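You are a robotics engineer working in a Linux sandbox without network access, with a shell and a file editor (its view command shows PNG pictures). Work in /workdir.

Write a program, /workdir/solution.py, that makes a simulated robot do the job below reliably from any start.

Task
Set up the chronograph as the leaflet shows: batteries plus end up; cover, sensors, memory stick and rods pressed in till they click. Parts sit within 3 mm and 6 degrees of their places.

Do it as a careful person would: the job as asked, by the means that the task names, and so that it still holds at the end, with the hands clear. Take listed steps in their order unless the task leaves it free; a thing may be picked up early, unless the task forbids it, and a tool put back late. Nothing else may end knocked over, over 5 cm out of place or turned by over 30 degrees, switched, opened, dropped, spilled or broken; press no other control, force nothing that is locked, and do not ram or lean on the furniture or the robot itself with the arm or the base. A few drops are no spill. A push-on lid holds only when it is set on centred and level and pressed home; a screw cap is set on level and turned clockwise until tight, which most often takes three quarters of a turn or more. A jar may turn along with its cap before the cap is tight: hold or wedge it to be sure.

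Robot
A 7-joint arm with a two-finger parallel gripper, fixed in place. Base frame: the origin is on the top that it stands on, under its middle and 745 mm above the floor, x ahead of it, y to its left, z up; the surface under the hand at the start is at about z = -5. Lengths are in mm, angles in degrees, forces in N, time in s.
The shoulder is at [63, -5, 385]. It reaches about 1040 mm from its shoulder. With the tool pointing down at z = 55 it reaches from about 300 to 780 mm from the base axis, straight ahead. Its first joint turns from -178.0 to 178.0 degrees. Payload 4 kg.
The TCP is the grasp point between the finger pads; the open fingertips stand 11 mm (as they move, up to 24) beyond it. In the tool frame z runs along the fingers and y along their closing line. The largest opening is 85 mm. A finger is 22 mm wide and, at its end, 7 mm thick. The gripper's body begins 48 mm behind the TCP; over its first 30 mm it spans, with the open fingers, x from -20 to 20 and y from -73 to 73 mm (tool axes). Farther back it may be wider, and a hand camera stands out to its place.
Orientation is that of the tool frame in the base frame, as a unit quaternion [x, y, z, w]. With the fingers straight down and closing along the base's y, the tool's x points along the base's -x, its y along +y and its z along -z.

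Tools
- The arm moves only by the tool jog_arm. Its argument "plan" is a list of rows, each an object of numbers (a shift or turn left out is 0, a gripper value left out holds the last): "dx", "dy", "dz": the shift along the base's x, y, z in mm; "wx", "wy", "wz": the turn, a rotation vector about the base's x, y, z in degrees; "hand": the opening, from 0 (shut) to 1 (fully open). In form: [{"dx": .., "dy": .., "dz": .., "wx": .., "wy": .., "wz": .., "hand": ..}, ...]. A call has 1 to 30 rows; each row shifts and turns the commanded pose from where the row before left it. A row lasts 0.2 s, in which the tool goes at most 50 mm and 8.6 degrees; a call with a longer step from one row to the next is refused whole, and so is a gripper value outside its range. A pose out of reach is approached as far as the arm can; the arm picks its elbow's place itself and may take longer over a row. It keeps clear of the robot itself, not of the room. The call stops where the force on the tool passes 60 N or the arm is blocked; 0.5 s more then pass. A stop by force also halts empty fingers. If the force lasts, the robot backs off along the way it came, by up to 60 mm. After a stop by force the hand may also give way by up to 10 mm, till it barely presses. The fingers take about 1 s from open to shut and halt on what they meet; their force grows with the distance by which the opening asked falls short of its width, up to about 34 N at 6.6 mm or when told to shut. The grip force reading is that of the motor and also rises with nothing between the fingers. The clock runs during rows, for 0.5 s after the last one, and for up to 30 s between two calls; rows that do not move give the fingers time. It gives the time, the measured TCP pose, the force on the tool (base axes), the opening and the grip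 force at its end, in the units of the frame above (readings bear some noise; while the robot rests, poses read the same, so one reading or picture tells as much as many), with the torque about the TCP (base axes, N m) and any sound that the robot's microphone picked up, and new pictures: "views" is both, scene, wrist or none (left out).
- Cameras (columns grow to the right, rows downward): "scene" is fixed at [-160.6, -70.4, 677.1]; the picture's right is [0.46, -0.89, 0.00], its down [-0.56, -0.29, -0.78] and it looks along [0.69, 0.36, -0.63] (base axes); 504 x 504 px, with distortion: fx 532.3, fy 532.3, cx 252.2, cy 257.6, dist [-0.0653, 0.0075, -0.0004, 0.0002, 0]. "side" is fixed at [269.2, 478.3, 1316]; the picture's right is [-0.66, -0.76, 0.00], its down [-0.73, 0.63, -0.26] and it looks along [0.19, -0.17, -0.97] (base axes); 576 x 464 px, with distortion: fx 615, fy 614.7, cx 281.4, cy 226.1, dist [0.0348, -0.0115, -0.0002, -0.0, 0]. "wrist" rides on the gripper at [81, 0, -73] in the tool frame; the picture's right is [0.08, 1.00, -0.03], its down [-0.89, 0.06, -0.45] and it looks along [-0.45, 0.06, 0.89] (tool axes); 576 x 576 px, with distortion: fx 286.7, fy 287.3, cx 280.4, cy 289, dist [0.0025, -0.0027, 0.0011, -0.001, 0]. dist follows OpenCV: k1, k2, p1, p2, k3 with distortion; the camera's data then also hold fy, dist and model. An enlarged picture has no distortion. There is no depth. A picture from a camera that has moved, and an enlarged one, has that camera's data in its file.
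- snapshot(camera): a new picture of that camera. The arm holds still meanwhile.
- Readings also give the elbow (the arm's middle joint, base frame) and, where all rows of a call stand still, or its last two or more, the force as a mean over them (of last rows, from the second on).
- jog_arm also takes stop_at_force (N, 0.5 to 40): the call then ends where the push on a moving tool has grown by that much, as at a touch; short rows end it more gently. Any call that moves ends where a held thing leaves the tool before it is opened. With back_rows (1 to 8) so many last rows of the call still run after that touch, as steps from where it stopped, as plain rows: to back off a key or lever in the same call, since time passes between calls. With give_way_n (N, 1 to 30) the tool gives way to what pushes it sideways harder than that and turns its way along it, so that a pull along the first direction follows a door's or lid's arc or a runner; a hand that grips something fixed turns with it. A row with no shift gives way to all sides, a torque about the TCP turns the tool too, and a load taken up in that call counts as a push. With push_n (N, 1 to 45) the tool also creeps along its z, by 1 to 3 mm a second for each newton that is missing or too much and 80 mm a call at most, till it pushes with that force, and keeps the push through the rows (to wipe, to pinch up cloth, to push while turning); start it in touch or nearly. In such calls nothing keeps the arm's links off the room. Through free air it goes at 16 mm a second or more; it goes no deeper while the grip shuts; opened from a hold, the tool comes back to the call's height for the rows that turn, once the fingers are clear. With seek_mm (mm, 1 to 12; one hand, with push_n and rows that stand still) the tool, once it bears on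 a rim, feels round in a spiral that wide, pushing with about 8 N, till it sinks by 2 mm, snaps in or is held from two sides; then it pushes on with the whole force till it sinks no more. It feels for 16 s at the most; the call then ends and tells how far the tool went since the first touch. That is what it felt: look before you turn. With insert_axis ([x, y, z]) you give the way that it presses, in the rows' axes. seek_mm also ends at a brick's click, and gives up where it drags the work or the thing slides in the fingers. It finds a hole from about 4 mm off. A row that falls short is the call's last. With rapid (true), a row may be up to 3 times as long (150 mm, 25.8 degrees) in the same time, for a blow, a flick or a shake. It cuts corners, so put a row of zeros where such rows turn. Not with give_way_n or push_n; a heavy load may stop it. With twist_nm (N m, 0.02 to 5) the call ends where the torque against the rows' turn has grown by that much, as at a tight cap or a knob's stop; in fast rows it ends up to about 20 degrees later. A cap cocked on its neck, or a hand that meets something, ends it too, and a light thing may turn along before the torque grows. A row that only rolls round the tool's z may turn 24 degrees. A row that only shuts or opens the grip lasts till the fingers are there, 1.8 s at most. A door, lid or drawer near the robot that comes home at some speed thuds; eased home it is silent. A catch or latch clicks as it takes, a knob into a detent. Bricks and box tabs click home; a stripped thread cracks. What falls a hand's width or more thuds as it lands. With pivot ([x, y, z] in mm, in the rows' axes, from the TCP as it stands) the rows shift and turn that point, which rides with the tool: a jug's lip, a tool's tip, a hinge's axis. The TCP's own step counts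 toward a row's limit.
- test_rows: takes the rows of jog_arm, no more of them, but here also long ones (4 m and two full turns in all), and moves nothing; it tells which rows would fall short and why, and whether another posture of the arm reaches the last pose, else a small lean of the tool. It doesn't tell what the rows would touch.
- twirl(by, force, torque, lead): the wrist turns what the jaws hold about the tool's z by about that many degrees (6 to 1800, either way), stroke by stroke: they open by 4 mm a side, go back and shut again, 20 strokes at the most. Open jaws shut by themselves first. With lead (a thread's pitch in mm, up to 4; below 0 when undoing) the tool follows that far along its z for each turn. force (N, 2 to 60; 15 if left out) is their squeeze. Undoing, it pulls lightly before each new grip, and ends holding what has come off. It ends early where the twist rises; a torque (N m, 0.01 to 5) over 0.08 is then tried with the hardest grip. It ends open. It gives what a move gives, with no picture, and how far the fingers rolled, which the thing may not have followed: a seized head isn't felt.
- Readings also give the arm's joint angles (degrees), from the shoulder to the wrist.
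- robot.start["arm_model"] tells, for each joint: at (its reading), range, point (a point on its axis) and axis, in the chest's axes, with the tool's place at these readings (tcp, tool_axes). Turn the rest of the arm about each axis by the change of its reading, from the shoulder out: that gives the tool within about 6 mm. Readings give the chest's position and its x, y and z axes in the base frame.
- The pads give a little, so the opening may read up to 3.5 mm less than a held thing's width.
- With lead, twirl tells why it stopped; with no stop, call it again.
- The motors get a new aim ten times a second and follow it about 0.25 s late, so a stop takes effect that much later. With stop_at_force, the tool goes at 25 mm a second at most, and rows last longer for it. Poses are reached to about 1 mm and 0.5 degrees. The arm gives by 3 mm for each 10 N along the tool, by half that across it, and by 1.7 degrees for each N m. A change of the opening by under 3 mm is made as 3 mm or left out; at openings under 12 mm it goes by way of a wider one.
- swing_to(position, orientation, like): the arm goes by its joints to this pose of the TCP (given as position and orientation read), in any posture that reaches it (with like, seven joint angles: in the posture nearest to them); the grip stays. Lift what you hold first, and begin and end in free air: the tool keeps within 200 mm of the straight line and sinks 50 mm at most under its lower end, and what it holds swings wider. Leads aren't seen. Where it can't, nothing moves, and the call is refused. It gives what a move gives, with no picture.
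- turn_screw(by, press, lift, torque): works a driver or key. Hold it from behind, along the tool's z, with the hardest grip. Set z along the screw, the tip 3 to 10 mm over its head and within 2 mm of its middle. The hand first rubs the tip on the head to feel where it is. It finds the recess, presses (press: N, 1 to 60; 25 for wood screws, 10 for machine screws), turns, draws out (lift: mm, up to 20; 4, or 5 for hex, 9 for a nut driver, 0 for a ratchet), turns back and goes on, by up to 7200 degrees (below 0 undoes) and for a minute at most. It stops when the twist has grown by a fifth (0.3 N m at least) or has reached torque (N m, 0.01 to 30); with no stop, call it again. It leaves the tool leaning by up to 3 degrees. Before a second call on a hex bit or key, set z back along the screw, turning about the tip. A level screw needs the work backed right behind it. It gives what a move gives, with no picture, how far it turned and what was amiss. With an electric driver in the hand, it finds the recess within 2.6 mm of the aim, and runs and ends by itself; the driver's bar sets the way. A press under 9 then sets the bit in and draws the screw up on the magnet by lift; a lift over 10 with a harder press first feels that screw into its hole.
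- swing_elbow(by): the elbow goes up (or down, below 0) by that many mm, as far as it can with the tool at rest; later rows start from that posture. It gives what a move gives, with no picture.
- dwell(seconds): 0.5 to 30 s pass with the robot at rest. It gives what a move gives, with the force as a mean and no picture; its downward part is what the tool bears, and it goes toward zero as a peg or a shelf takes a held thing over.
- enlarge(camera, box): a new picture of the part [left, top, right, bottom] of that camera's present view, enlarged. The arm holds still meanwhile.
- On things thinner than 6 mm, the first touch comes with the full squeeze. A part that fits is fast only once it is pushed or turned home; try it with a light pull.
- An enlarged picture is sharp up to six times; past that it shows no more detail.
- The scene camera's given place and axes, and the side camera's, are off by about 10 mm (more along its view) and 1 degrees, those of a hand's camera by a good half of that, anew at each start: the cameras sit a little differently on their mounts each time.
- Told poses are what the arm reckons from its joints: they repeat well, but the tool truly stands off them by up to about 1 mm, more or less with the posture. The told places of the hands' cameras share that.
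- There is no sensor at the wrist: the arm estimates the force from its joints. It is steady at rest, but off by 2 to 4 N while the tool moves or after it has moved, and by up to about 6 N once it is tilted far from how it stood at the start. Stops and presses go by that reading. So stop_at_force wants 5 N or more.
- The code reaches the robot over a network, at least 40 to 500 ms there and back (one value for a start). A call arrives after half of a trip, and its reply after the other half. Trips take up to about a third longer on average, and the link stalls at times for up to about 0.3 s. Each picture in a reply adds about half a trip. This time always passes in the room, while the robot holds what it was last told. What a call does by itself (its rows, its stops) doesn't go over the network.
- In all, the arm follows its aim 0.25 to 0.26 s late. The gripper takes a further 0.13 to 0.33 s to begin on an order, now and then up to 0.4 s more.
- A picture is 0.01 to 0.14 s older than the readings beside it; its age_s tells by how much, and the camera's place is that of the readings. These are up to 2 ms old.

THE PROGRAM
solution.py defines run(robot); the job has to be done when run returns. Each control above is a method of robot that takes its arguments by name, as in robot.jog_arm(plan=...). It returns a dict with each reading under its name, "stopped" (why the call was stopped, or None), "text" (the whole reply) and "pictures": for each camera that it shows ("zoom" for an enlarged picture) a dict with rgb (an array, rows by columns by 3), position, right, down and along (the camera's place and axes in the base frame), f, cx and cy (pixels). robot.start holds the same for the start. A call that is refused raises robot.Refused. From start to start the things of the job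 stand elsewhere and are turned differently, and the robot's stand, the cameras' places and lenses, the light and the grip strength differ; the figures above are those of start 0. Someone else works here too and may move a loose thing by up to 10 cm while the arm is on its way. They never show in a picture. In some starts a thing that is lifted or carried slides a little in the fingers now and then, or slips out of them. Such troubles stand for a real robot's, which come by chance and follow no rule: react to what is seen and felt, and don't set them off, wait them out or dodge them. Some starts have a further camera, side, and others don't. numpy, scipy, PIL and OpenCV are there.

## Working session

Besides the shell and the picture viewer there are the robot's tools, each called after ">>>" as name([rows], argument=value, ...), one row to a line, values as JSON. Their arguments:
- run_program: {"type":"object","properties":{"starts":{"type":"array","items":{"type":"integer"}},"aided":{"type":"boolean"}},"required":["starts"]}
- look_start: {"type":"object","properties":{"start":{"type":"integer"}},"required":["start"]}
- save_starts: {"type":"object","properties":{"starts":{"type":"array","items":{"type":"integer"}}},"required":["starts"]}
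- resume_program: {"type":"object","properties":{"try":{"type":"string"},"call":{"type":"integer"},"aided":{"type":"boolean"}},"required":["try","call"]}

Start 0 reads:
time_s: 0.0
position: [405.7, 263.5, 264.3]
orientation: [0.0, 1.0, 0.0, 0.0]
contact_force: [0.0, 0.0, 0.0]
torque: [0.0, 0.0, 0.0]
gripper_width: 85.2
grasp_force: 0.1
joint angles: [29.4, 26.5, -11.0, 100.9, 6.1, 53.1, 137.1]
elbow: [226.1, 87.0, 762.2]
chest position: [0.0, -0.1, 384.7]
chest axes: [[1.0, -0.0004, 0.0], [0.0004, 1.0, 0.0], [0.0, 0.0, 1.0]]
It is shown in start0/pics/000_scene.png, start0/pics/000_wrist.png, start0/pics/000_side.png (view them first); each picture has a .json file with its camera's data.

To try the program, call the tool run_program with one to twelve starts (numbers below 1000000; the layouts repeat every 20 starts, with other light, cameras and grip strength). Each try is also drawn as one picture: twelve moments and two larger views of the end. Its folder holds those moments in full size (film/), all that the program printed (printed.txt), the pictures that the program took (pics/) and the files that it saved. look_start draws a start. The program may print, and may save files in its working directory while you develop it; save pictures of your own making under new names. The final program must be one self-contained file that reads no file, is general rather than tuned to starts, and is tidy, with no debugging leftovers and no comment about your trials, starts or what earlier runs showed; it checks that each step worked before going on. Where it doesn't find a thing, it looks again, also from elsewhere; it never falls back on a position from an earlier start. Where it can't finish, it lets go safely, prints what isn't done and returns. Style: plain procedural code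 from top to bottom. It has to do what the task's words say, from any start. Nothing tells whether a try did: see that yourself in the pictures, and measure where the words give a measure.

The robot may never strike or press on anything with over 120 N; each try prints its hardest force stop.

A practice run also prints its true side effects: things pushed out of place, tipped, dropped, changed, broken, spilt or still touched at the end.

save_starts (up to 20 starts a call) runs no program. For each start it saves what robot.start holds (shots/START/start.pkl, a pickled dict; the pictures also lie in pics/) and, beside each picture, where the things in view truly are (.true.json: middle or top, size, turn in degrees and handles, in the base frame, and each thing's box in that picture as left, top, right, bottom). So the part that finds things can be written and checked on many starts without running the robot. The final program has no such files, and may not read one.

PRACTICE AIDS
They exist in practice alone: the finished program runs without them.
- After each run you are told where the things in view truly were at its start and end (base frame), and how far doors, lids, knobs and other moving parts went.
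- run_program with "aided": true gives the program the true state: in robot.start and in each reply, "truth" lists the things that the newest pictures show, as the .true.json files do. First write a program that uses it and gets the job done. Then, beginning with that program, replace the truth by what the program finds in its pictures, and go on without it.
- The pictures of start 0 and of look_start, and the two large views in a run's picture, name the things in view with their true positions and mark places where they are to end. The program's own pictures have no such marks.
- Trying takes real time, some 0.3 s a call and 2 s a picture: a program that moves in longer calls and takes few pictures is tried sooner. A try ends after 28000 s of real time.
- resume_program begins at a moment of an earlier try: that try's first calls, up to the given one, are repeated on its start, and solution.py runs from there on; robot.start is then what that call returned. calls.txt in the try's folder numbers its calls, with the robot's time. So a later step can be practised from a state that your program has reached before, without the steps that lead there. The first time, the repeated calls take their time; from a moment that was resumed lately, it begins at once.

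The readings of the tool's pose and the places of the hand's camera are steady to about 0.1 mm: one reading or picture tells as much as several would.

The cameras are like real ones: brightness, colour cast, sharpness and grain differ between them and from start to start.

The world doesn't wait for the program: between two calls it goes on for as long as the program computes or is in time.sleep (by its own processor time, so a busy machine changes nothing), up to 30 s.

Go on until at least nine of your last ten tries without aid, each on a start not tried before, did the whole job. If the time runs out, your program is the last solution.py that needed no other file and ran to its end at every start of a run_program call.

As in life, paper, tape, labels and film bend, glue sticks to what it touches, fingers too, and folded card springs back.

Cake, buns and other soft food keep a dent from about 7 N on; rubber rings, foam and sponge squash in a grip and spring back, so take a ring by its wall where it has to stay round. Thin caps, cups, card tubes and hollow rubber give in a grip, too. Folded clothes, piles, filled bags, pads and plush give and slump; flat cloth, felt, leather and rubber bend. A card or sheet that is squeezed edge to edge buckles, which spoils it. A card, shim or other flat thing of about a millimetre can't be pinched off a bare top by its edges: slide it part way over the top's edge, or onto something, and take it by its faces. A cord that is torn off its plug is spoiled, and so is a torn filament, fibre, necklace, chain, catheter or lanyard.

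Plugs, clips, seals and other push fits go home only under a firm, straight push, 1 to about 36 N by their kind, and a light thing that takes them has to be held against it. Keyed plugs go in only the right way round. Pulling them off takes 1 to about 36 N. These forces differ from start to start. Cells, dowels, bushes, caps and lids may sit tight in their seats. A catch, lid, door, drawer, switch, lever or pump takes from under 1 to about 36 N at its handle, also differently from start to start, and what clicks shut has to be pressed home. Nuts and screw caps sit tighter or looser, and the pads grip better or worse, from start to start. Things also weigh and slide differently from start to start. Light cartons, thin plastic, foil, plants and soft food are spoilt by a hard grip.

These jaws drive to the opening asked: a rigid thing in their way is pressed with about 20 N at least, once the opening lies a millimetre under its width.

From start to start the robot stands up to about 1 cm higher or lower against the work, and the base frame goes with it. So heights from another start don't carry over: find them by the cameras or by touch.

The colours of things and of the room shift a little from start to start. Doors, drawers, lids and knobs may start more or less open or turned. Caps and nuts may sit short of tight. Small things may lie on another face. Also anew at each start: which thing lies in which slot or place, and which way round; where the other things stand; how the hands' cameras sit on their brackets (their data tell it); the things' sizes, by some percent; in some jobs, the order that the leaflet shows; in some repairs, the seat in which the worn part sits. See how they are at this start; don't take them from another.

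```bash
cd /workdir; ls -laR . | head -50; cat start0/pics/*.json; nproc; python3 -c "import cv2,scipy,numpy;print(cv2.__version__,scipy.__version__,numpy.__version__)"
```

```text
.:
total 16
drwxr-xr-x  4 agent agent 4096 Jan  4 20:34 .
drwxr-xr-x 22 root  root  4096 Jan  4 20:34 ..
drwxr-xr-x  2 agent agent 4096 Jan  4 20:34 pics
drwxr-xr-x  3 agent agent 4096 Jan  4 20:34 start0

./pics:
total 8
drwxr-xr-x 2 agent agent 4096 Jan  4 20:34 .
drwxr-xr-x 4 agent agent 4096 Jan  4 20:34 ..

./start0:
total 12
drwxr-xr-x 3 agent agent 4096 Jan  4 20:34 .
drwxr-xr-x 4 agent agent 4096 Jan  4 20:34 ..
drwxr-xr-x 2 agent agent 4096 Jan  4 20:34 pics

./start0/pics:
total 1276
drwxr-xr-x 2 agent agent   4096 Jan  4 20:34 .
drwxr-xr-x 3 agent agent   4096 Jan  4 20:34 ..
-rw-r--r-- 1 agent agent    274 Jan  1  1970 000_scene.json
-rw-r--r-- 1 agent agent 408549 Jan  1  1970 000_scene.png
-rw-r--r-- 1 agent agent    274 Jan  1  1970 000_side.json
-rw-r--r-- 1 agent agent 373231 Jan  1  1970 000_side.png
-rw-r--r-- 1 agent agent    270 Jan  1  1970 000_wrist.json
-rw-r--r-- 1 agent agent 497389 Jan  1  1970 000_wrist.png
{"position": [-160.6, -70.4, 677.1], "right": [0.4598, -0.888, 0.0], "down": [-0.5587, -0.2893, -0.7773], "along": [0.6902, 0.3574, -0.6291], "f": 532.3, "cx": 252.2, "cy": 257.6, "fy": 532.3, "dist": [-0.0653, 0.0075, -0.0004, 0.0002, 0], "model": "radial", "age_s": 0.074}{"position": [269.2, 478.3, 1316.0], "right": [-0.6556, -0.7551, 0.0], "down": [-0.7296, 0.6333, -0.2581], "along": [0.1949, -0.1692, -0.9661], "f": 615.0, "cx": 281.4, "cy": 226.1, "fy": 614.7, "dist": [0.0348, -0.0115, -0.0002, -0.0, 0], "model": "radial", "age_s": 0.112}{"position": [324.1, 265.3, 338.0], "right": [-0.0757, 0.9967, 0.029], "down": [0.8927, 0.0548, 0.4472], "along": [0.4442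, 0.0597, -0.894], "f": 286.7, "cx": 280.4, "cy": 289.0, "fy": 287.3, "dist": [0.0025, -0.0027, 0.0011, -0.001, 0], "model": "radial", "age_s": 0.03}2
4.12.0 1.16.1 2.3.5
```

View /workdir/start0/pics/000_scene.png

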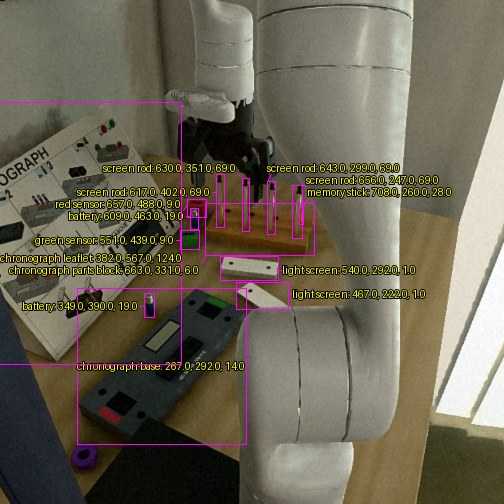

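View /workdir/start0/pics/000_wrist.png

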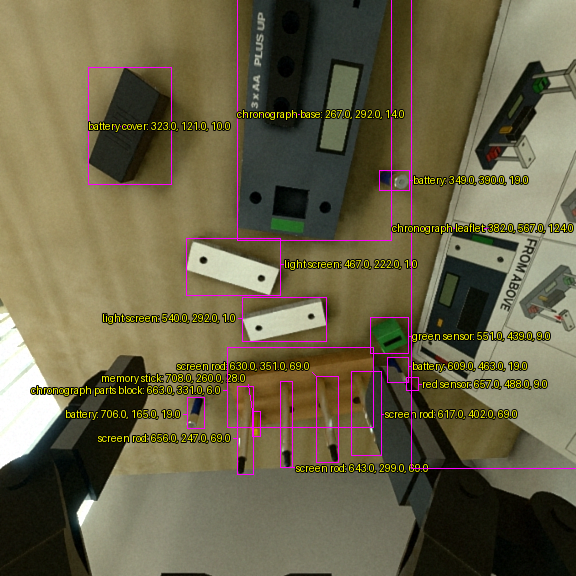

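View /workdir/start0/pics/000_side.png

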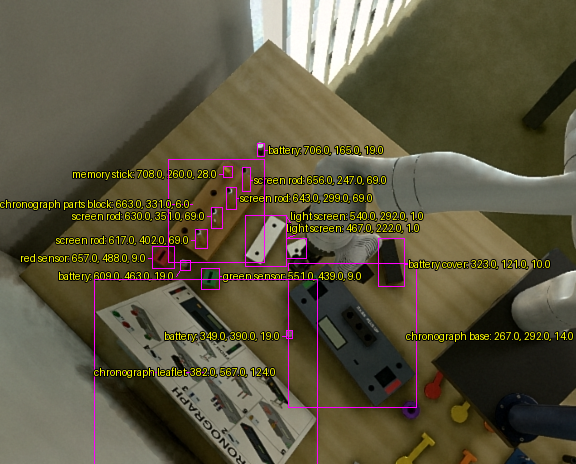

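>>> save_starts(starts=[0,1,2,3,4,5,6,7,8,9,10,11,12,13,14,15,16,17,18,19])

```text
shots/0: start.pkl, pics/000_scene.true.json, pics/000_wrist.true.json, pics/000_side.true.json
shots/1: start.pkl, pics/000_scene.true.json, pics/000_wrist.true.json, pics/000_side.true.json
shots/2: start.pkl, pics/000_scene.true.json, pics/000_wrist.true.json, pics/000_side.true.json
shots/3: start.pkl, pics/000_scene.true.json, pics/000_wrist.true.json, pics/000_side.true.json
shots/4: start.pkl, pics/000_scene.true.json, pics/000_wrist.true.json, pics/000_side.true.json
shots/5: start.pkl, pics/000_scene.true.json, pics/000_wrist.true.json, pics/000_side.true.json
shots/6: start.pkl, pics/000_scene.true.json, pics/000_wrist.true.json, pics/000_side.true.json
shots/7: start.pkl, pics/000_scene.true.json, pics/000_wrist.true.json, pics/000_side.true.json
shots/8: start.pkl, pics/000_scene.true.json, pics/000_wrist.true.json, pics/000_side.true.json
shots/9: start.pkl, pics/000_scene.true.json, pics/000_wrist.true.json, pics/000_side.true.json
shots/10: start.pkl, pics/000_scene.true.json, pics/000_wrist.true.json, pics/000_side.true.json
shots/11: start.pkl, pics/000_scene.true.json, pics/000_wrist.true.json, pics/000_side.true.json
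shots/12: start.pkl, pics/000_scene.true.json, pics/000_wrist.true.json, pics/000_side.true.json
shots/13: start.pkl, pics/000_scene.true.json, pics/000_wrist.true.json, pics/000_side.true.json
shots/14: start.pkl, pics/000_scene.true.json, pics/000_wrist.true.json, pics/000_side.true.json
shots/15: start.pkl, pics/000_scene.true.json, pics/000_wrist.true.json, pics/000_side.true.json
shots/16: start.pkl, pics/000_scene.true.json, pics/000_wrist.true.json, pics/000_side.true.json
shots/17: start.pkl, pics/000_scene.true.json, pics/000_wrist.true.json, pics/000_side.true.json
shots/18: start.pkl, pics/000_scene.true.json, pics/000_wrist.true.json, pics/000_side.true.json
shots/19: start.pkl, pics/000_scene.true.json, pics/000_wrist.true.json, pics/000_side.true.json
```

```bash
cd /workdir; ls -R shots | head -30; cat shots/0/pics/*wrist.true.json
```

```text
shots:
0
1
10
11
12
13
14
15
16
17
18
19
2
3
4
5
6
7
8
9

shots/0:
pics
start.pkl

shots/0/pics:
000_scene.json
000_scene.png
000_scene.true.json
{"time_s": 0.0, "things": [{"name": "chronograph base", "centre": [267.0, 292.0, 14.0], "size": [291.0, 107.0, 40.0], "yaw": 176.0, "tilt": 0, "foot_top_z": [-5.0, 34.0], "box": [237, -14, 391, 240]}, {"name": "battery", "centre": [706.0, 165.0, 19.0], "size": [14.0, 14.0, 49.0], "yaw": 74.0, "tilt": 0, "foot_top_z": [-5.0, 43.0], "box": [187, 397, 204, 428]}, {"name": "battery", "centre": [349.0, 390.0, 19.0], "size": [14.0, 14.0, 49.0], "yaw": -4.0, "tilt": 0, "foot_top_z": [-5.0, 43.0], "box": [379, 170, 409, 190]}, {"name": "battery", "centre": [609.0, 463.0, 19.0], "size": [14.0, 14.0, 49.0], "yaw": 88.0, "tilt": 0, "foot_top_z": [-5.0, 43.0], "box": [387, 357, 408, 382]}, {"name": "light screen", "centre": [467.0, 222.0, 1.0], "size": [39.0, 108.0, 14.0], "yaw": -15.0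, "tilt": 0, "foot_top_z": [-5.0, 8.0], "box": [186, 238, 280, 295]}, {"name": "light screen", "centre": [540.0, 292.0, 1.0], "size": [39.0, 108.0, 14.0], "yaw": 18.0, "tilt": 0, "foot_top_z": [-5.0, 8.0], "box": [242, 297, 326, 341]}, {"name": "green sensor", "centre": [551.0, 439.0, 9.0], "size": [29.0, 35.0, 29.0], "yaw": -145.0, "tilt": 0, "foot_top_z": [-5.0, 24.0], "box": [370, 317, 408, 353]}, {"name": "red sensor", "centre": [657.0, 488.0, 9.0], "size": [29.0, 35.0, 29.0], "yaw": -161.0, "tilt": 0, "foot_top_z": [-5.0, 24.0], "box": [406, 377, 418, 390]}, {"name": "battery cover", "centre": [323.0, 121.0, 10.0], "size": [94.0, 34.0, 30.0], "yaw": -31.0, "tilt": 0, "foot_top_z": [-5.0, 25.0], "box": [88, 67, 171, 184]}, {"name": "memory stick", "centre": [708.0, 260.0, 28.0], "size": [17.0, 9.0, 45.0], "yaw": -170.0, "tilt": 0, "foot_top_z": [6.0, 51.0], "box": [252, 411, 260, 436]}, {"name": "screen rod", "centre": [656.0, 247.0, 69.0], "size": [12.0, 12.0, 141.0], "yaw": -86.0, "tilt": 0, "foot_top_z": [-2.0, 140.0], "box": [237, 386, 253, 474]}, {"name": "screen rod", "centre": [643.0, 299.0, 69.0], "size": [12.0, 12.0, 141.0], "yaw": 61.0, "tilt": 0, "foot_top_z": [-2.0, 140.0], "box": [280, 381, 292, 467]}, {"name": "screen rod", "centre": [630.0, 351.0, 69.0], "size": [12.0, 12.0, 141.0], "yaw": 41.0, "tilt": 0, "foot_top_z": [-2.0, 140.0], "box": [316, 376, 338, 462]}, {"name": "screen rod", "centre": [617.0, 402.0, 69.0], "size": [12.0, 12.0, 141.0], "yaw": 86.0, "tilt": 0, "foot_top_z": [-2.0, 140.0], "box": [351, 371, 381, 455]}, {"name": "chronograph leaflet", "centre": [382.0, 567.0, 124.0], "size": [411.0, 189.0, 260.0], "yaw": 4.0, "tilt": 0, "foot_top_z": [-5.0, 254.0], "box": [411, -13, 582, 468]}, {"name": "chronograph parts block", "centre": [663.0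, 331.0, 6.0], "size": [107.0, 213.0, 23.0], "yaw": 14.0, "tilt": 0, "foot_top_z": [-5.0, 18.0], "box": [227, 347, 373, 427]}]}
```

```bash
cd /workdir; cat > tr.py <<'E'
import json,pickle,glob
def truth(s):
    out={}
    for c in ['scene','wrist','side']:
        try: t=json.load(open(f'shots/{s}/pics/000_{c}.true.json'))
        except: continue
        for th in t['things']:
            out[(th['name'],tuple(th.get('centre',th.get('top',[0]))))]=th
    return [out[k] for k in sorted(out)]
if __name__=='__main__':
  for s in range(20):
    st=pickle.load(open(f'shots/{s}/start.pkl','rb'))
    print('==',s,st['position'],st['orientation'],st['joint angles'] if 'joint angles' in st else st.keys())
    for th in truth(s):
        print('  ',th['name'],*[[int(x) for x in th[k]] if isinstance(th[k],list) else th[k] for k in th if k not in('name','box')])
E
python3 tr.py | head -150; python3 -c "
import pickle
st=pickle.load(open('/workdir/shots/0/start.pkl','rb'))
for k,v in st.items():
    if k!='pictures': print(k,v)
for k,v in st['pictures'].items(): print(k,{a:b for a,b in v.items() if a!='rgb'})
"
```

```text
== 0 [405.7, 263.5, 264.3] [0.0, 1.0, 0.0, 0.0] [29.4, 26.5, -11.0, 100.9, 6.1, 53.1, 137.1]
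   battery [349, 390, 19] [14, 14, 49] -4.0 0 [-5, 43]
   battery [609, 463, 19] [14, 14, 49] 88.0 0 [-5, 43]
   battery [706, 165, 19] [14, 14, 49] 74.0 0 [-5, 43]
   battery cover [323, 121, 10] [94, 34, 30] -31.0 0 [-5, 25]
   chronograph base [267, 292, 14] [291, 107, 40] 176.0 0 [-5, 34]
   chronograph leaflet [382, 567, 124] [411, 189, 260] 4.0 0 [-5, 254]
   chronograph parts block [663, 331, 6] [107, 213, 23] 14.0 0 [-5, 18]
   green sensor [551, 439, 9] [29, 35, 29] -145.0 0 [-5, 24]
   light screen [467, 222, 1] [39, 108, 14] -15.0 0 [-5, 8]
   light screen [540, 292, 1] [39, 108, 14] 18.0 0 [-5, 8]
   memory stick [708, 260, 28] [17, 9, 45] -170.0 0 [6, 51]
   red sensor [657, 488, 9] [29, 35, 29] -161.0 0 [-5, 24]
   screen rod [617, 402, 69] [12, 12, 141] 86.0 0 [-2, 140]
   screen rod [630, 351, 69] [12, 12, 141] 41.0 0 [-2, 140]
   screen rod [643, 299, 69] [12, 12, 141] 61.0 0 [-2, 140]
   screen rod [656, 247, 69] [12, 12, 141] -86.0 0 [-2, 140]
== 1 [565.2, 144.7, 256.9] [0.0, 1.0, 0.0, -0.001] [-5.3, 42.8, -38.2, 81.7, 27.6, 65.1, 142.8]
   battery [519, 194, 15] [14, 14, 50] -136.0 0 [-10, 40]
   battery [533, 240, 15] [14, 14, 50] -144.0 0 [-10, 40]
   battery [596, -50, 15] [14, 14, 50] 135.0 0 [-10, 40]
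   battery cover [392, 109, 5] [95, 34, 30] 39.0 0 [-10, 21]
   chronograph base [285, 271, 10] [294, 108, 40] -7.0 0 [-10, 30]
   chronograph leaflet [417, 514, 116] [400, 183, 252] -2.0 0 [-10, 243]
   chronograph parts block [723, 211, 2] [108, 216, 24] 3.0 0 [-10, 14]
   green sensor [847, 316, 5] [29, 35, 29] -68.0 0 [-10, 20]
   light screen [456, 355, -3] [39, 110, 14] 95.0 0 [-10, 4]
   light screen [598, 236, -3] [39, 110, 14] -170.0 0 [-10, 4]
   memory stick [755, 132, 25] [18, 9, 45] -177.0 0 [2, 47]
   red sensor [677, 353, 5] [29, 35, 29] -108.0 0 [-10, 20]
   screen rod [690, 291, 66] [12, 12, 143] 50.0 0 [-6, 137]
   screen rod [694, 237, 66] [12, 12, 143] -61.0 0 [-6, 137]
   screen rod [697, 183, 66] [12, 12, 143] 113.0 0 [-6, 137]
   screen rod [700, 129, 66] [12, 12, 143] 144.0 0 [-6, 137]
== 2 [356.3, -316.8, 268.8] [0.0, 1.0, 0.0, 0.0] [-43.5, 25.4, 5.1, 101.1, -2.7, 53.7, -130.3]
   battery [445, -30, 22] [13, 13, 47] -27.0 0 [-1, 46]
   battery [661, -71, 22] [13, 13, 47] 5.0 0 [-1, 46]
   battery [782, -133, 22] [13, 13, 47] 141.0 0 [-1, 46]
   battery cover [179, -13, 13] [91, 33, 29] -84.0 0 [-1, 28]
   blind slat [593, -612, 389] turns [0, 0, 1] [592, -612, 1499] 0.0 [-2, 82]
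   chronograph base [327, 184, 18] [280, 103, 38] -31.0 0 [-1, 37]
   chronograph parts block [564, -209, 10] [103, 206, 22] -25.0 0 [-1, 21]
   green sensor [609, -12, 13] [28, 34, 28] 139.0 0 [-1, 27]
   light screen [486, -50, 5] [37, 105, 13] -46.0 0 [-1, 12]
   light screen [581, 113, 5] [37, 105, 13] 48.0 0 [-1, 12]
   memory stick [555, -290, 31] [17, 8, 43] 155.0 0 [10, 53]
   red sensor [674, -266, 13] [28, 34, 28] -5.0 0 [-1, 27]
   screen rod [507, -267, 71] [11, 11, 136] 75.0 0 [2, 139]
   screen rod [529, -221, 71] [11, 11, 136] 145.0 0 [2, 139]
   screen rod [551, -174, 71] [11, 11, 136] -28.0 0 [2, 139]
   screen rod [573, -128, 71] [11, 11, 136] 72.0 0 [2, 139]
== 3 [538.0, -77.9, 354.9] [-0.001, 1.0, 0.0, 0.0] [20.0, 31.2, 48.4, 83.2, -23.5, 76.1, -150.0]
   battery [513, -21, 21] [13, 13, 48] 141.0 0 [-3, 45]
   battery [585, -41, 21] [13, 13, 48] -67.0 0 [-3, 45]
   battery [720, -290, 21] [13, 13, 48] -13.0 0 [-3, 45]
   battery cover [422, -78, 12] [92, 33, 29] -71.0 0 [-3, 26]
   chronograph base [381, 109, 16] [285, 104, 39] -33.0 0 [-3, 36]
   chronograph leaflet [581, 197, 125] [406, 186, 256] -31.0 0 [-3, 254]
   chronograph parts block [681, -172, 8] [104, 209, 23] -35.0 0 [-3, 20]
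   green sensor [776, 52, 11] [28, 34, 28] 13.0 0 [-3, 25]
   light screen [445, -217, 4] [38, 106, 13] -33.0 0 [-3, 10]
   light screen [778, -250, 4] [38, 106, 13] -111.0 0 [-3, 10]
   memory stick [658, -251, 30] [17, 9, 44] 149.0 0 [8, 52]
   red sensor [597, -376, 11] [28, 34, 28] -177.0 0 [-3, 25]
   screen rod [615, -221, 70] [11, 11, 138] -109.0 0 [1, 139]
   screen rod [645, -178, 70] [11, 11, 138] 28.0 0 [1, 139]
   screen rod [675, -135, 70] [11, 11, 138] -57.0 0 [1, 139]
   screen rod [705, -93, 70] [11, 11, 138] 106.0 0 [1, 139]
== 4 [519.9, -159.1, 315.1] [0.0, 1.0, 0.0, 0.001] [7.3, 32.5, 42.9, 87.2, -23.0, 69.3, -140.7]
   battery [120, -309, 21] [15, 15, 52] -99.0 0 [-5, 46]
   battery [181, -418, 21] [15, 15, 52] -46.0 0 [-5, 46]
   battery [410, -144, 21] [15, 15, 52] 169.0 0 [-5, 46]
   battery cover [156, 114, 11] [99, 36, 32] -96.0 0 [-5, 26]
   chronograph base [276, 163, 16] [307, 113, 42] -80.0 0 [-5, 37]
   chronograph leaflet [567, -17, 126] [417, 191, 263] -81.0 0 [-5, 258]
   chronograph parts block [310, -265, 7] [113, 225, 25] -80.0 0 [-5, 19]
   green sensor [470, -293, 10] [31, 37, 31] -101.0 0 [-5, 25]
   light screen [328, -117, 2] [41, 115, 14] -178.0 0 [-5, 9]
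   light screen [397, -43, 2] [41, 115, 14] 29.0 0 [-5, 9]
   memory stick [232, -308, 31] [18, 9, 47] 100.0 0 [7, 54]
   red sensor [308, -359, 10] [31, 37, 31] 112.0 0 [-5, 25]
   screen rod [222, -251, 74] [12, 12, 150] -61.0 0 [-1, 148]
   screen rod [278, -242, 74] [12, 12, 150] -95.0 0 [-1, 148]
   screen rod [333, -232, 74] [12, 12, 150] 80.0 0 [-1, 148]
   screen rod [389, -222, 74] [12, 12, 150] 55.0 0 [-1, 148]
== 5 [105.7, 447.2, 296.4] [0.0, 1.0, 0.0, 0.0] [78.0, 25.6, -8.6, 95.1, 4.3, 59.6, 92.0]
   battery [392, 457, 25] [15, 15, 54] 150.0 0 [-2, 52]
   battery [406, 510, 25] [15, 15, 54] 79.0 0 [-2, 52]
   battery [658, 327, 25] [15, 15, 54] 60.0 0 [-2, 52]
   battery cover [83, 389, 14] [104, 38, 33] 15.0 0 [-2, 31]
   chronograph base [137, 294, 20] [322, 118, 44] 11.0 0 [-2, 41]
   chronograph leaflet [236, 594, 127] [410, 188, 259] 12.0 0 [-2, 256]
   green sensor [613, 503, 14] [32, 39, 32] 67.0 0 [-2, 30]
   light screen [360, 324, 5] [43, 120, 15] -18.0 0 [-2, 13]
   light screen [711, 195, 5] [43, 120, 15] -53.0 0 [-2, 13]
   memory stick [583, 257, 35] [19, 10, 49] -170.0 0 [10, 60]
   red sensor [329, 445, 14] [32, 39, 32] -153.0 0 [-2, 30]
   reducer ring [-79, 336, 7] [34, 32, 18] -84.0 0 [-2, 16]
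   screen rod [495, 421, 80] [13, 13, 157] -44.0 0 [2, 158]
   screen rod [504, 363, 80] [13, 13, 157] -73.0 0 [2, 158]
   screen rod [514, 305, 80] [13, 13, 157] -142.0 0 [2, 158]
   screen rod [524, 247, 80] [13, 13, 157] 82.0 0 [2, 158]
== 6 [173.7, 466.5, 275.1] [0.0, 1.0, 0.001, 0.0] [71.7, 30.5, -6.8, 91.1, 4.1, 58.6, 100.3]
   battery [353, 350, 26] [15, 15, 54] 38.0 0 [-1, 53]
   battery [432, 339, 26] [15, 15, 54] 62.0 0 [-1, 53]
   battery [675, 268, 26] [15, 15, 54] 77.0 0 [-1, 53]
   battery cover [158, 145, 15] [104, 37, 33] 8.0 0 [-1, 32]
   chronograph base [142, 277, 21] [320, 118, 44] 172.0 0 [-1, 43]
   chronograph leaflet [282, 558, 126] [401, 184, 253] 5.0 0 [-1, 252]
   green sensor [566, 472, 15] [32, 38, 32] -145.0 0 [-1, 31]
   keeper bar [-136, 420, 4] [187, 21, 11] 12.0 0 [-1, 10]
   light screen [359, 145, 6] [43, 120, 15] -97.0 0 [-1, 14]
   light screen [434, 427, 6] [43, 120, 15] 106.0 0 [-1, 14]
   memory stick [584, 200, 36] [19, 10, 49] -178.0 0 [12, 61]
   red sensor [668, 82, 15] [32, 38, 32] -118.0 0 [-1, 31]
   screen rod [516, 373, 81] [13, 13, 156] 3.0 0 [3, 159]
   screen rod [519, 315, 81] [13, 13, 156] -79.0 0 [3, 159]
   screen rod [521, 256, 81] [13, 13, 156] -88.0 0 [3, 159]
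   screen rod [524, 197, 81] [13, 13, 156] -133.0 0 [3, 159]
== 7 [494.9, -35.9, 329.4] [-0.001, 1.0, 0.0, 0.0] [31.0, 27.5, 53.4, 95.9, -23.4, 68.6, -151.9]
   battery [503, 324, 24] [14, 14, 50] 109.0 0 [-1, 49]
   battery [745, 51, 24] [14, 14, 50] -67.0 0 [-1, 49]
   battery [803, 310, 24] [14, 14, 50] -29.0 0 [-1, 49]
   battery cover [343, 78, 14] [97, 35, 31] -2.0 0 [-1, 30]
   chronograph base [324, 285, 19] [300, 110, 41] -171.0 0 [-1, 40]
   chronograph parts block [644, 122, 11] [110, 220, 24] -1.0 0 [-1, 23]
   green sensor [711, 283, 14] [30, 36, 30] 84.0 0 [-1, 29]
   light screen [540, 247, 6] [40, 112, 14] 6.0 0 [-1, 13]
   light screen [796, -50, 6] [40, 112, 14] -41.0 0 [-1, 13]
   memory stick [672, 39, 34] [18, 9, 46] 179.0 0 [11, 57]
   red sensor [616, 360, 14] [30, 36, 30] -73.0 0 [-1, 29]
   screen rod [616, 40, 76] [12, 12, 146] -179.0 0 [3, 149]
   screen rod [616, 95, 76] [12, 12, 146] 39.0 0 [3, 149]
   screen rod [617, 150, 76] [12, 12, 146] 164.0 0 [3, 149]
   screen rod [617, 205, 76] [12, 12, 146] 24.0 0 [3, 149]
== 8 [515.4, -172.3, 270.1] [0.0, 1.0, 0.0, 0.002] [3.1, 34.7, 38.4, 91.4, -23.7, 62.1, -138.4]
   battery [536, 248, 24] [15, 15, 52] -151.0 0 [-2, 49]
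   battery [596, 149, 24] [15, 15, 52] -45.0 0 [-2, 49]
   battery [764, 49, 24] [15, 15, 52] 55.0 0 [-2, 49]
   battery cover [262, 110, 14] [99, 36, 32] -24.0 0 [-2, 29]
   blind slat [834, -412, 388] turns [0, 0, 1] [832, -411, 1498] 0.0 [-2, 82]
   chronograph base [331, 237, 19] [307, 112, 42] -3.0 0 [-2, 40]
   chronograph parts block [678, -25, 10] [112, 225, 25] -14.0 0 [-2, 22]
   green sensor [722, 154, 13] [31, 37, 31] 70.0 0 [-2, 28]
   light screen [530, 112, 5] [41, 114, 14] -1.0 0 [-2, 12]
   light screen [590, 17, 5] [41, 114, 14] -11.0 0 [-2, 12]
   memory stick [685, -113, 34] [18, 9, 47] 166.0 0 [10, 57]
   red sensor [802, -20, 13] [31, 37, 31] 112.0 0 [-2, 28]
   screen rod [630, -99, 76] [12, 12, 149] 124.0 0 [2, 151]
   screen rod [643, -45, 76] [12, 12, 149] -93.0 0 [2, 151]
stopped None
text time_s: 0.0
position: [405.7, 263.5, 264.3]
orientation: [0.0, 1.0, 0.0, 0.0]
contact_force: [0.0, 0.0, 0.0]
torque: [0.0, 0.0, 0.0]
gripper_width: 85.2
grasp_force: 0.1
joint angles: [29.4, 26.5, -11.0, 100.9, 6.1, 53.1, 137.1]
elbow: [226.1, 87.0, 762.2]
chest position: [0.0, -0.1, 384.7]
chest axes: [[1.0, -0.0004, 0.0], [0.0004, 1.0, 0.0], [0.0, 0.0, 1.0]]
time_s 0.0
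position [405.7, 263.5, 264.3]
orientation [0.0, 1.0, 0.0, 0.0]
contact_force [0.0, 0.0, 0.0]
torque [0.0, 0.0, 0.0]
gripper_width 85.2
grasp_force 0.1
joint angles [29.4, 26.5, -11.0, 100.9, 6.1, 53.1, 137.1]
elbow [226.1, 87.0, 762.2]
chest position [0.0, -0.1, 384.7]
chest axes [[1.0, -0.0004, 0.0], [0.0004, 1.0, 0.0], [0.0, 0.0, 1.0]]
arm_model {'at': [29.41, 26.53, -10.96, 100.86, 6.06, 53.14, 137.14], 'range': [[-175.0, 175.0], [-126.0, 126.0], [-175.0, 175.0], [2.0, 145.0], [-175.0, 175.0], [-117.0, 117.0], [-175.0, 175.0]], 'point': [[60.0, 0.0, -128.3], [62.6, -4.7, 0.0], [147.6, 35.9, 188.3], [225.5, 87.0, 377.0], [343.7, 205.5, 252.6], [405.7, 263.3, 189.2], [405.6, 263.6, 21.7]], 'axis': [[0.0, 0.0, 1.0], [-0.491, 0.8711, 0.0], [-0.3892, -0.2194, -0.8947], [-0.6303, 0.7717, 0.0849], [-0.5864, -0.5449, 0.5993], [-0.6804, 0.7328, 0.0005], [-0.0002, -0.0008, 1.0]], 'slides': [False, False, False, False, False, False, False], 'tcp': [405.7, 263.7, -120.3], 'tool_axes': [[-1.0, -0.0003, -0.0002], [-0.0003, 1.0, 0.0008], [0.0002, 0.0008, -1.0]]}
scene {'position': array([-160.6,  -70.4,  677.1]), 'right': array([ 0.4598, -0.888 ,  0.    ]), 'down': array([-0.5587, -0.2893, -0.7773]), 'along': array([ 0.6902,  0.3574, -0.6291]), 'f': 532.3, 'cx': 252.2, 'cy': 257.6, 'fy': 532.3, 'dist': array([-0.0653,  0.0075, -0.0004,  0.0002,  0.    ]), 'model': 'radial', 'age_s': 0.074}
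wrist {'position': array([324.1, 265.3, 338. ]), 'right': array([-0.0757,  0.9967,  0.029 ]), 'down': array([0.8927, 0.0548, 0.4472]), 'along': array([ 0.4442,  0.0597, -0.894 ]), 'f': 286.7, 'cx': 280.4, 'cy': 289.0, 'fy': 287.3, 'dist': array([ 0.0025, -0.0027,  0.0011, -0.001 ,  0.    ]), 'model': 'radial', 'age_s': 0.03}
side {'position': array([ 269.2,  478.3, 1316. ]), 'right': array([-0.6556, -0.7551,  0.    ]), 'down': array([-0.7296,  0.6333, -0.2581]), 'along': array([ 0.1949, -0.1692, -0.9661]), 'f': 615.0, 'cx': 281.4, 'cy': 226.1, 'fy': 614.7, 'dist': array([ 0.0348, -0.0115, -0.0002, -0.    ,  0.    ]), 'model': 'radial', 'age_s': 0.112}
```

```bash
cd /workdir; python3 -c "
import cv2,numpy as np
for c in ['wrist','side','scene']:
    ims=[cv2.imread(f'shots/{s}/pics/000_{c}.png') for s in range(20)]
    print([i.shape for i in ims][:5])
    ims=[cv2.resize(i,(400,400*i.shape[0]//i.shape[1]),interpolation=cv2.INTER_AREA) for i in ims]
    cv2.imwrite(f'/tmp/m_{c}.jpg',np.vstack([np.hstack(ims[i*5:i*5+5]) for i in range(4)]))
"
```

```text
[(576, 576, 3), (576, 576, 3), (576, 576, 3), (576, 576, 3), (576, 576, 3)]
[(464, 576, 3), (464, 576, 3), (464, 576, 3), (464, 576, 3), (464, 576, 3)]
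[(504, 504, 3), (504, 504, 3), (504, 504, 3), (504, 504, 3), (504, 504, 3)]
```

View /tmp/m_wrist.jpg

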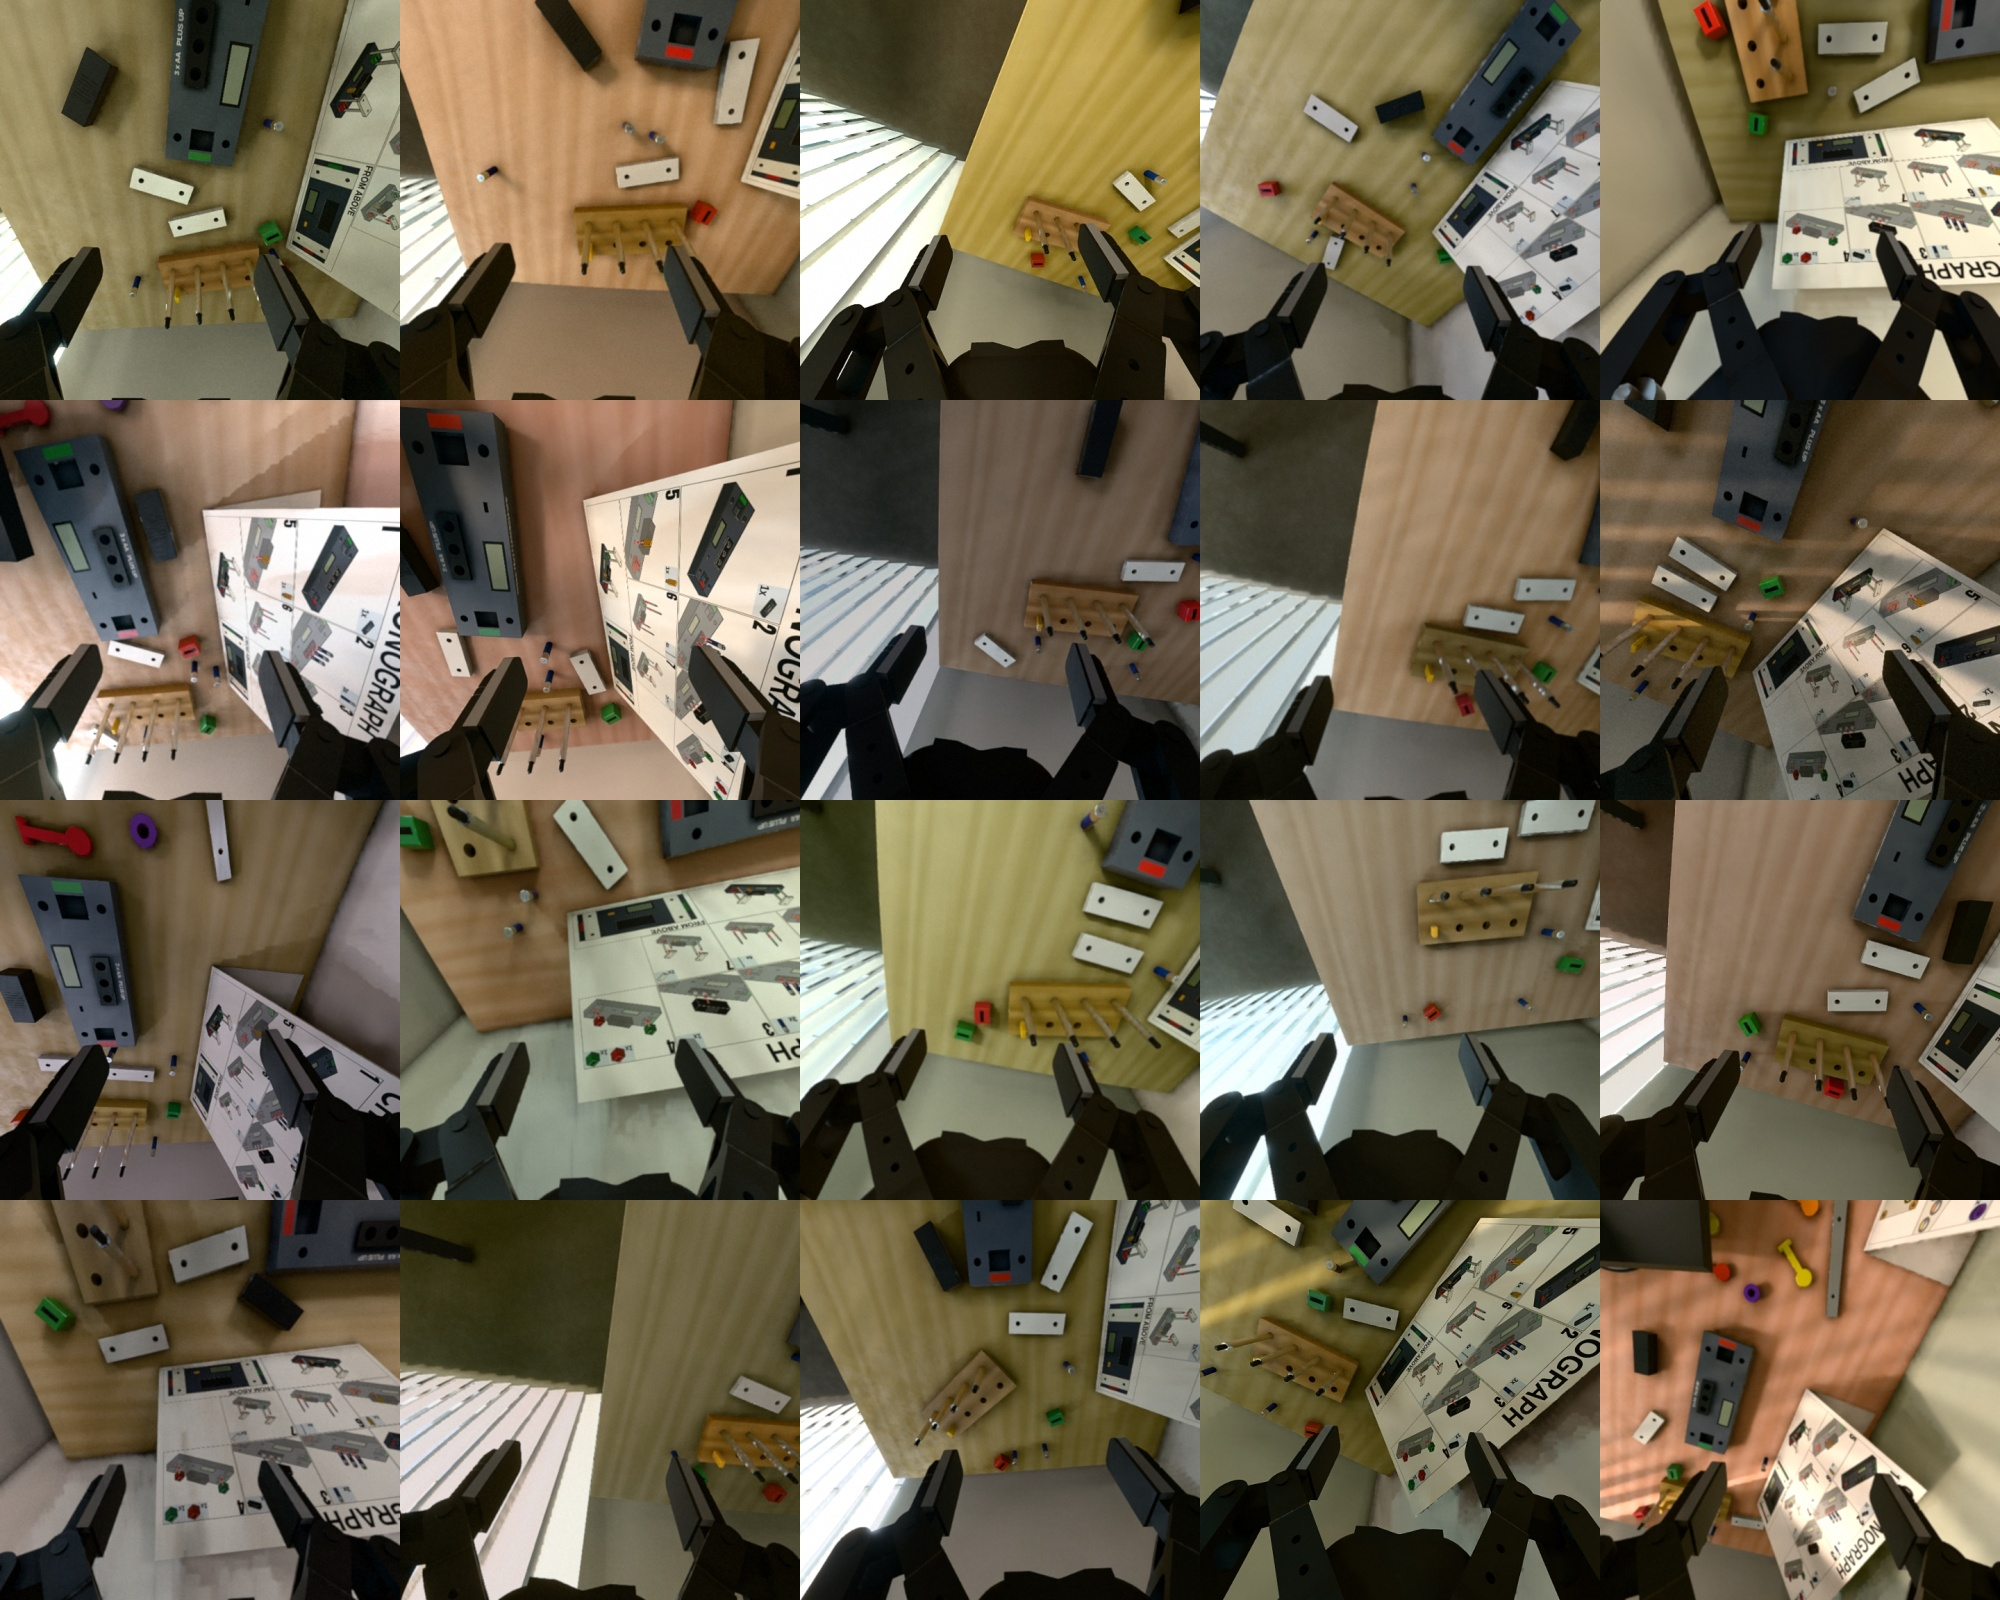

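View /tmp/m_side.jpg

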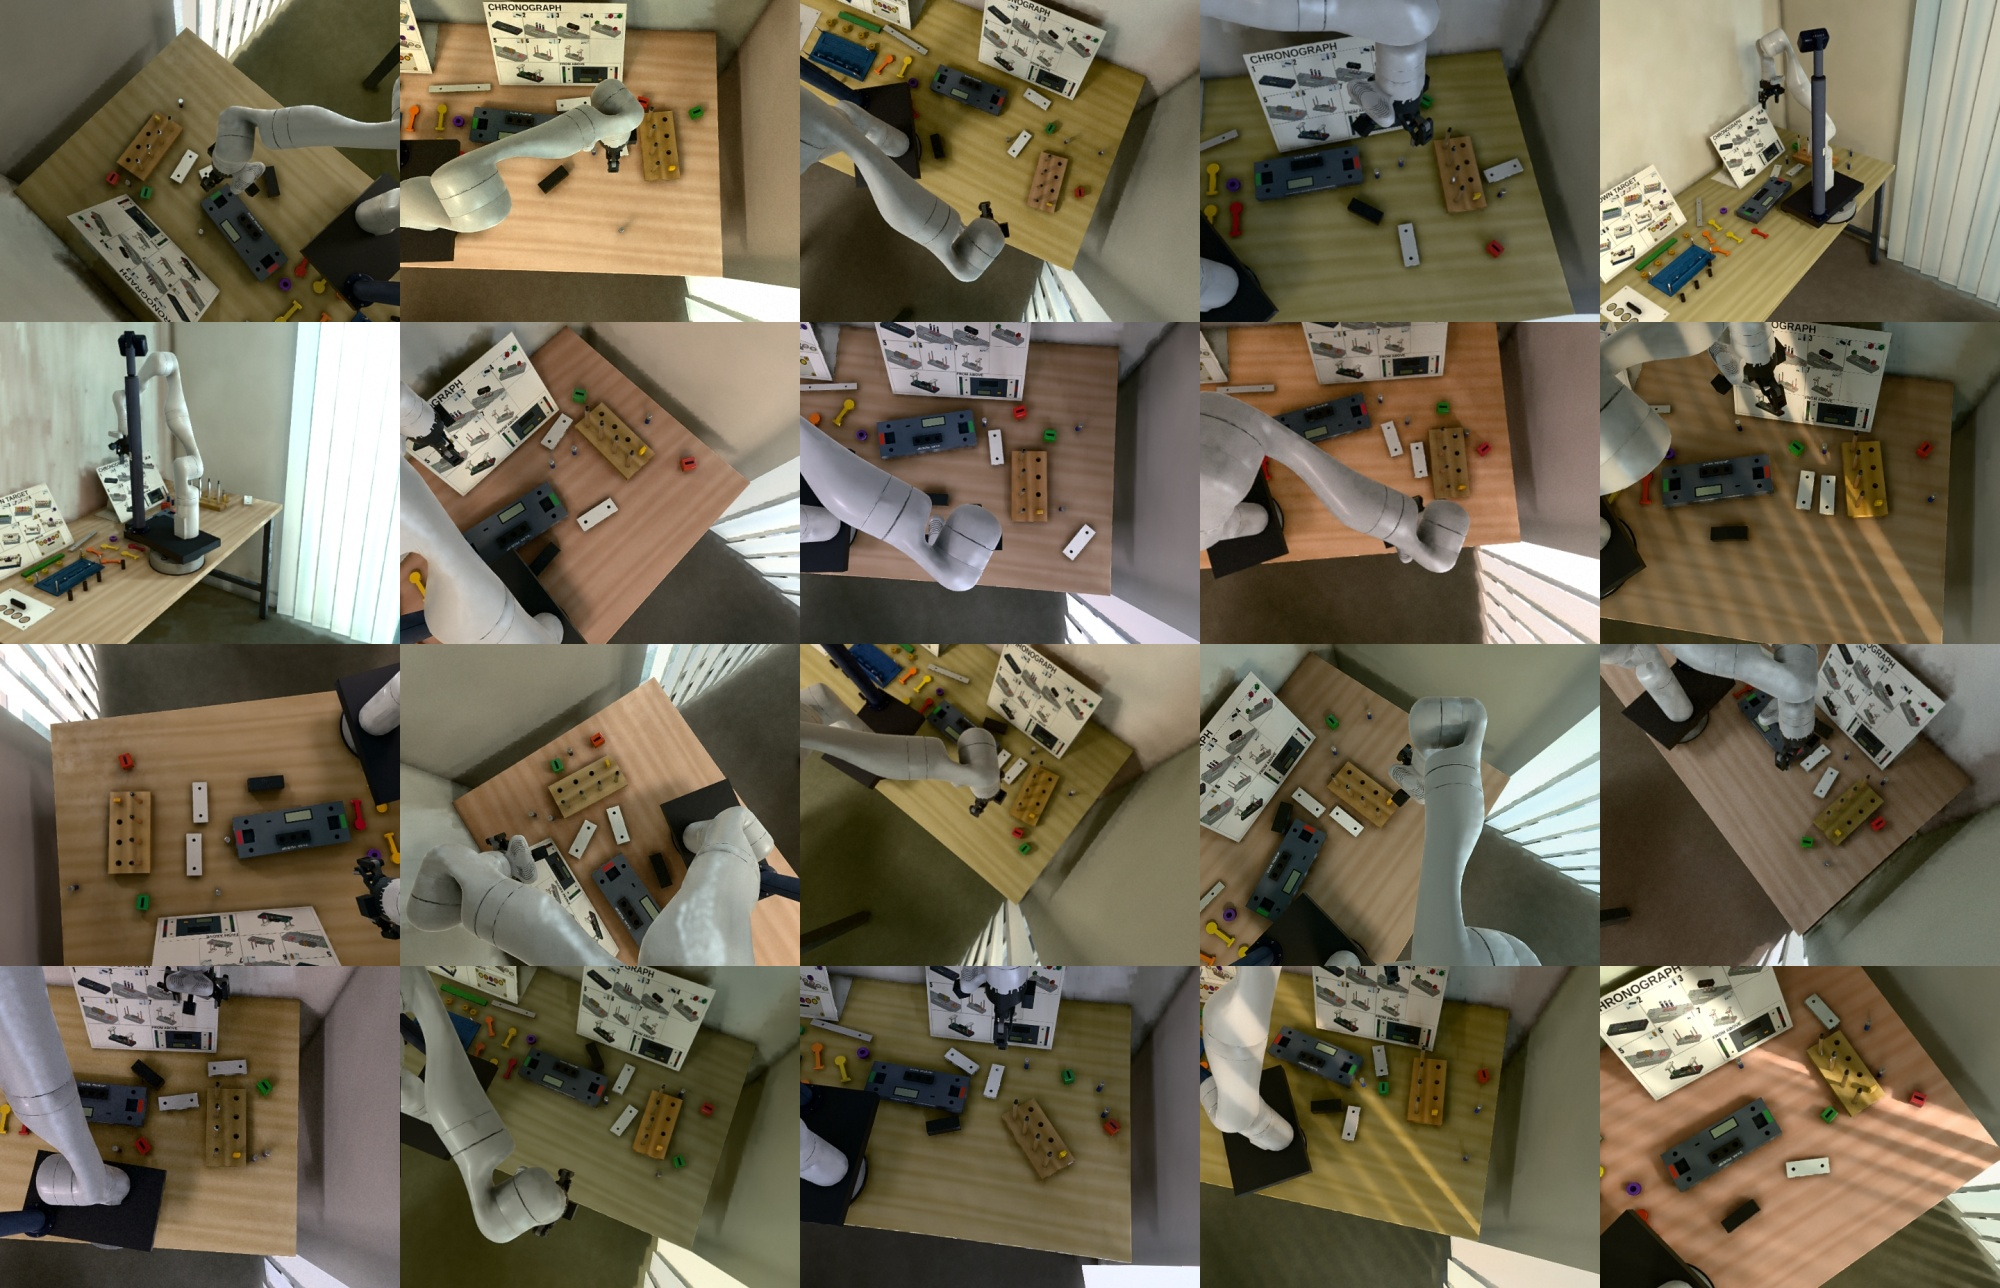

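```bash
cd /workdir; python3 -c "
from tr import *
import numpy as np
for s in range(20):
    st=pickle.load(open(f'shots/{s}/start.pkl','rb'))
    w=st['pictures']['wrist']
    print('==',s,st['position'],st['joint angles'],list(st['pictures']),'cam',np.round(w['position']-st['position']),np.round(w['along'],2),np.round(w['right'],2),w['f'])
    o=''
    for th in truth(s):
        if 'centre' not in th or 'rod' in th['name']: continue
        n=th['name'].replace('chronograph ','').replace(' sensor','').replace('battery cover','cover').replace('battery','bat').replace('light ','')
        o+=f\"{n}({th['centre'][0]:.0f},{th['centre'][1]:.0f}\"+(f\";{th['yaw']:.0f}\" if n in('base','leaflet','parts block') else '')+(f' T{th[\"tilt\"]}' if th['tilt'] else '')+(f' L{th[\"size\"][0]:.0f} z{th[\"foot_top_z\"][0]:.0f}' if n=='base' else '')+') '
    print('   ',o)
"
```

```text
== 0 [405.7, 263.5, 264.3] [29.4, 26.5, -11.0, 100.9, 6.1, 53.1, 137.1] ['scene', 'wrist', 'side'] cam [-82.   2.  74.] [ 0.44  0.06 -0.89] [-0.08  1.    0.03] 286.7
    bat(349,390) bat(609,463) bat(706,165) cover(323,121) base(267,292;176 L291 z-5) leaflet(382,567;4) parts block(663,331;14) green(551,439) screen(467,222) screen(540,292) memory stick(708,260) red(657,488) 
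== 1 [565.2, 144.7, 256.9] [-5.3, 42.8, -38.2, 81.7, 27.6, 65.1, 142.8] ['scene', 'wrist', 'side'] cam [-83.   5.  76.] [ 0.42 -0.03 -0.91] [ 0.    1.   -0.03] 273.0
    bat(519,194) bat(533,240) bat(596,-50) cover(392,109) base(285,271;-7 L294 z-10) leaflet(417,514;-2) parts block(723,211;3) green(847,316) screen(456,355) screen(598,236) memory stick(755,132) red(677,353) 
== 2 [356.3, -316.8, 268.8] [-43.5, 25.4, 5.1, 101.1, -2.7, 53.7, -130.3] ['scene', 'wrist', 'side'] cam [-81.   2.  74.] [ 0.5  -0.07 -0.86] [ 0.11  0.99 -0.01] 250.0Traceback (most recent call last):
  File "<string>", line 12, in <module>
    o+=f"{n}({th['centre'][0]:.0f},{th['centre'][1]:.0f}"+(f";{th['yaw']:.0f}" if n in('base','leaflet','parts block') else '')+(f' T{th["tilt"]}' if th['tilt'] else '')+(f' L{th["size"][0]:.0f} z{th["foot_top_z"][0]:.0f}' if n=='base' else '')+') '
                                                                                                                                                      ~~^^^^^^^^
KeyError: 'tilt'
```

>>> look_start(start=5)

```text
time_s: 0.0
position: [105.7, 447.2, 296.4]
orientation: [0.0, 1.0, 0.0, 0.0]
contact_force: [0.0, 0.0, 0.0]
torque: [0.0, 0.0, 0.0]
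gripper_width: 85.2
grasp_force: 0.1
joint angles: [78.0, 25.6, -8.6, 95.1, 4.3, 59.6, 92.0]
elbow: [102.9, 175.8, 765.2]
chest position: [-0.1, 0.0, 384.8]
chest axes: [[1.0, 0.0, 0.0], [0.0, 1.0, 0.0], [0.0, 0.0, 1.0]]
pictures: runs/002_start5/pics/000_scene.png, runs/002_start5/pics/000_wrist.png, runs/002_start5/pics/000_side.png
```

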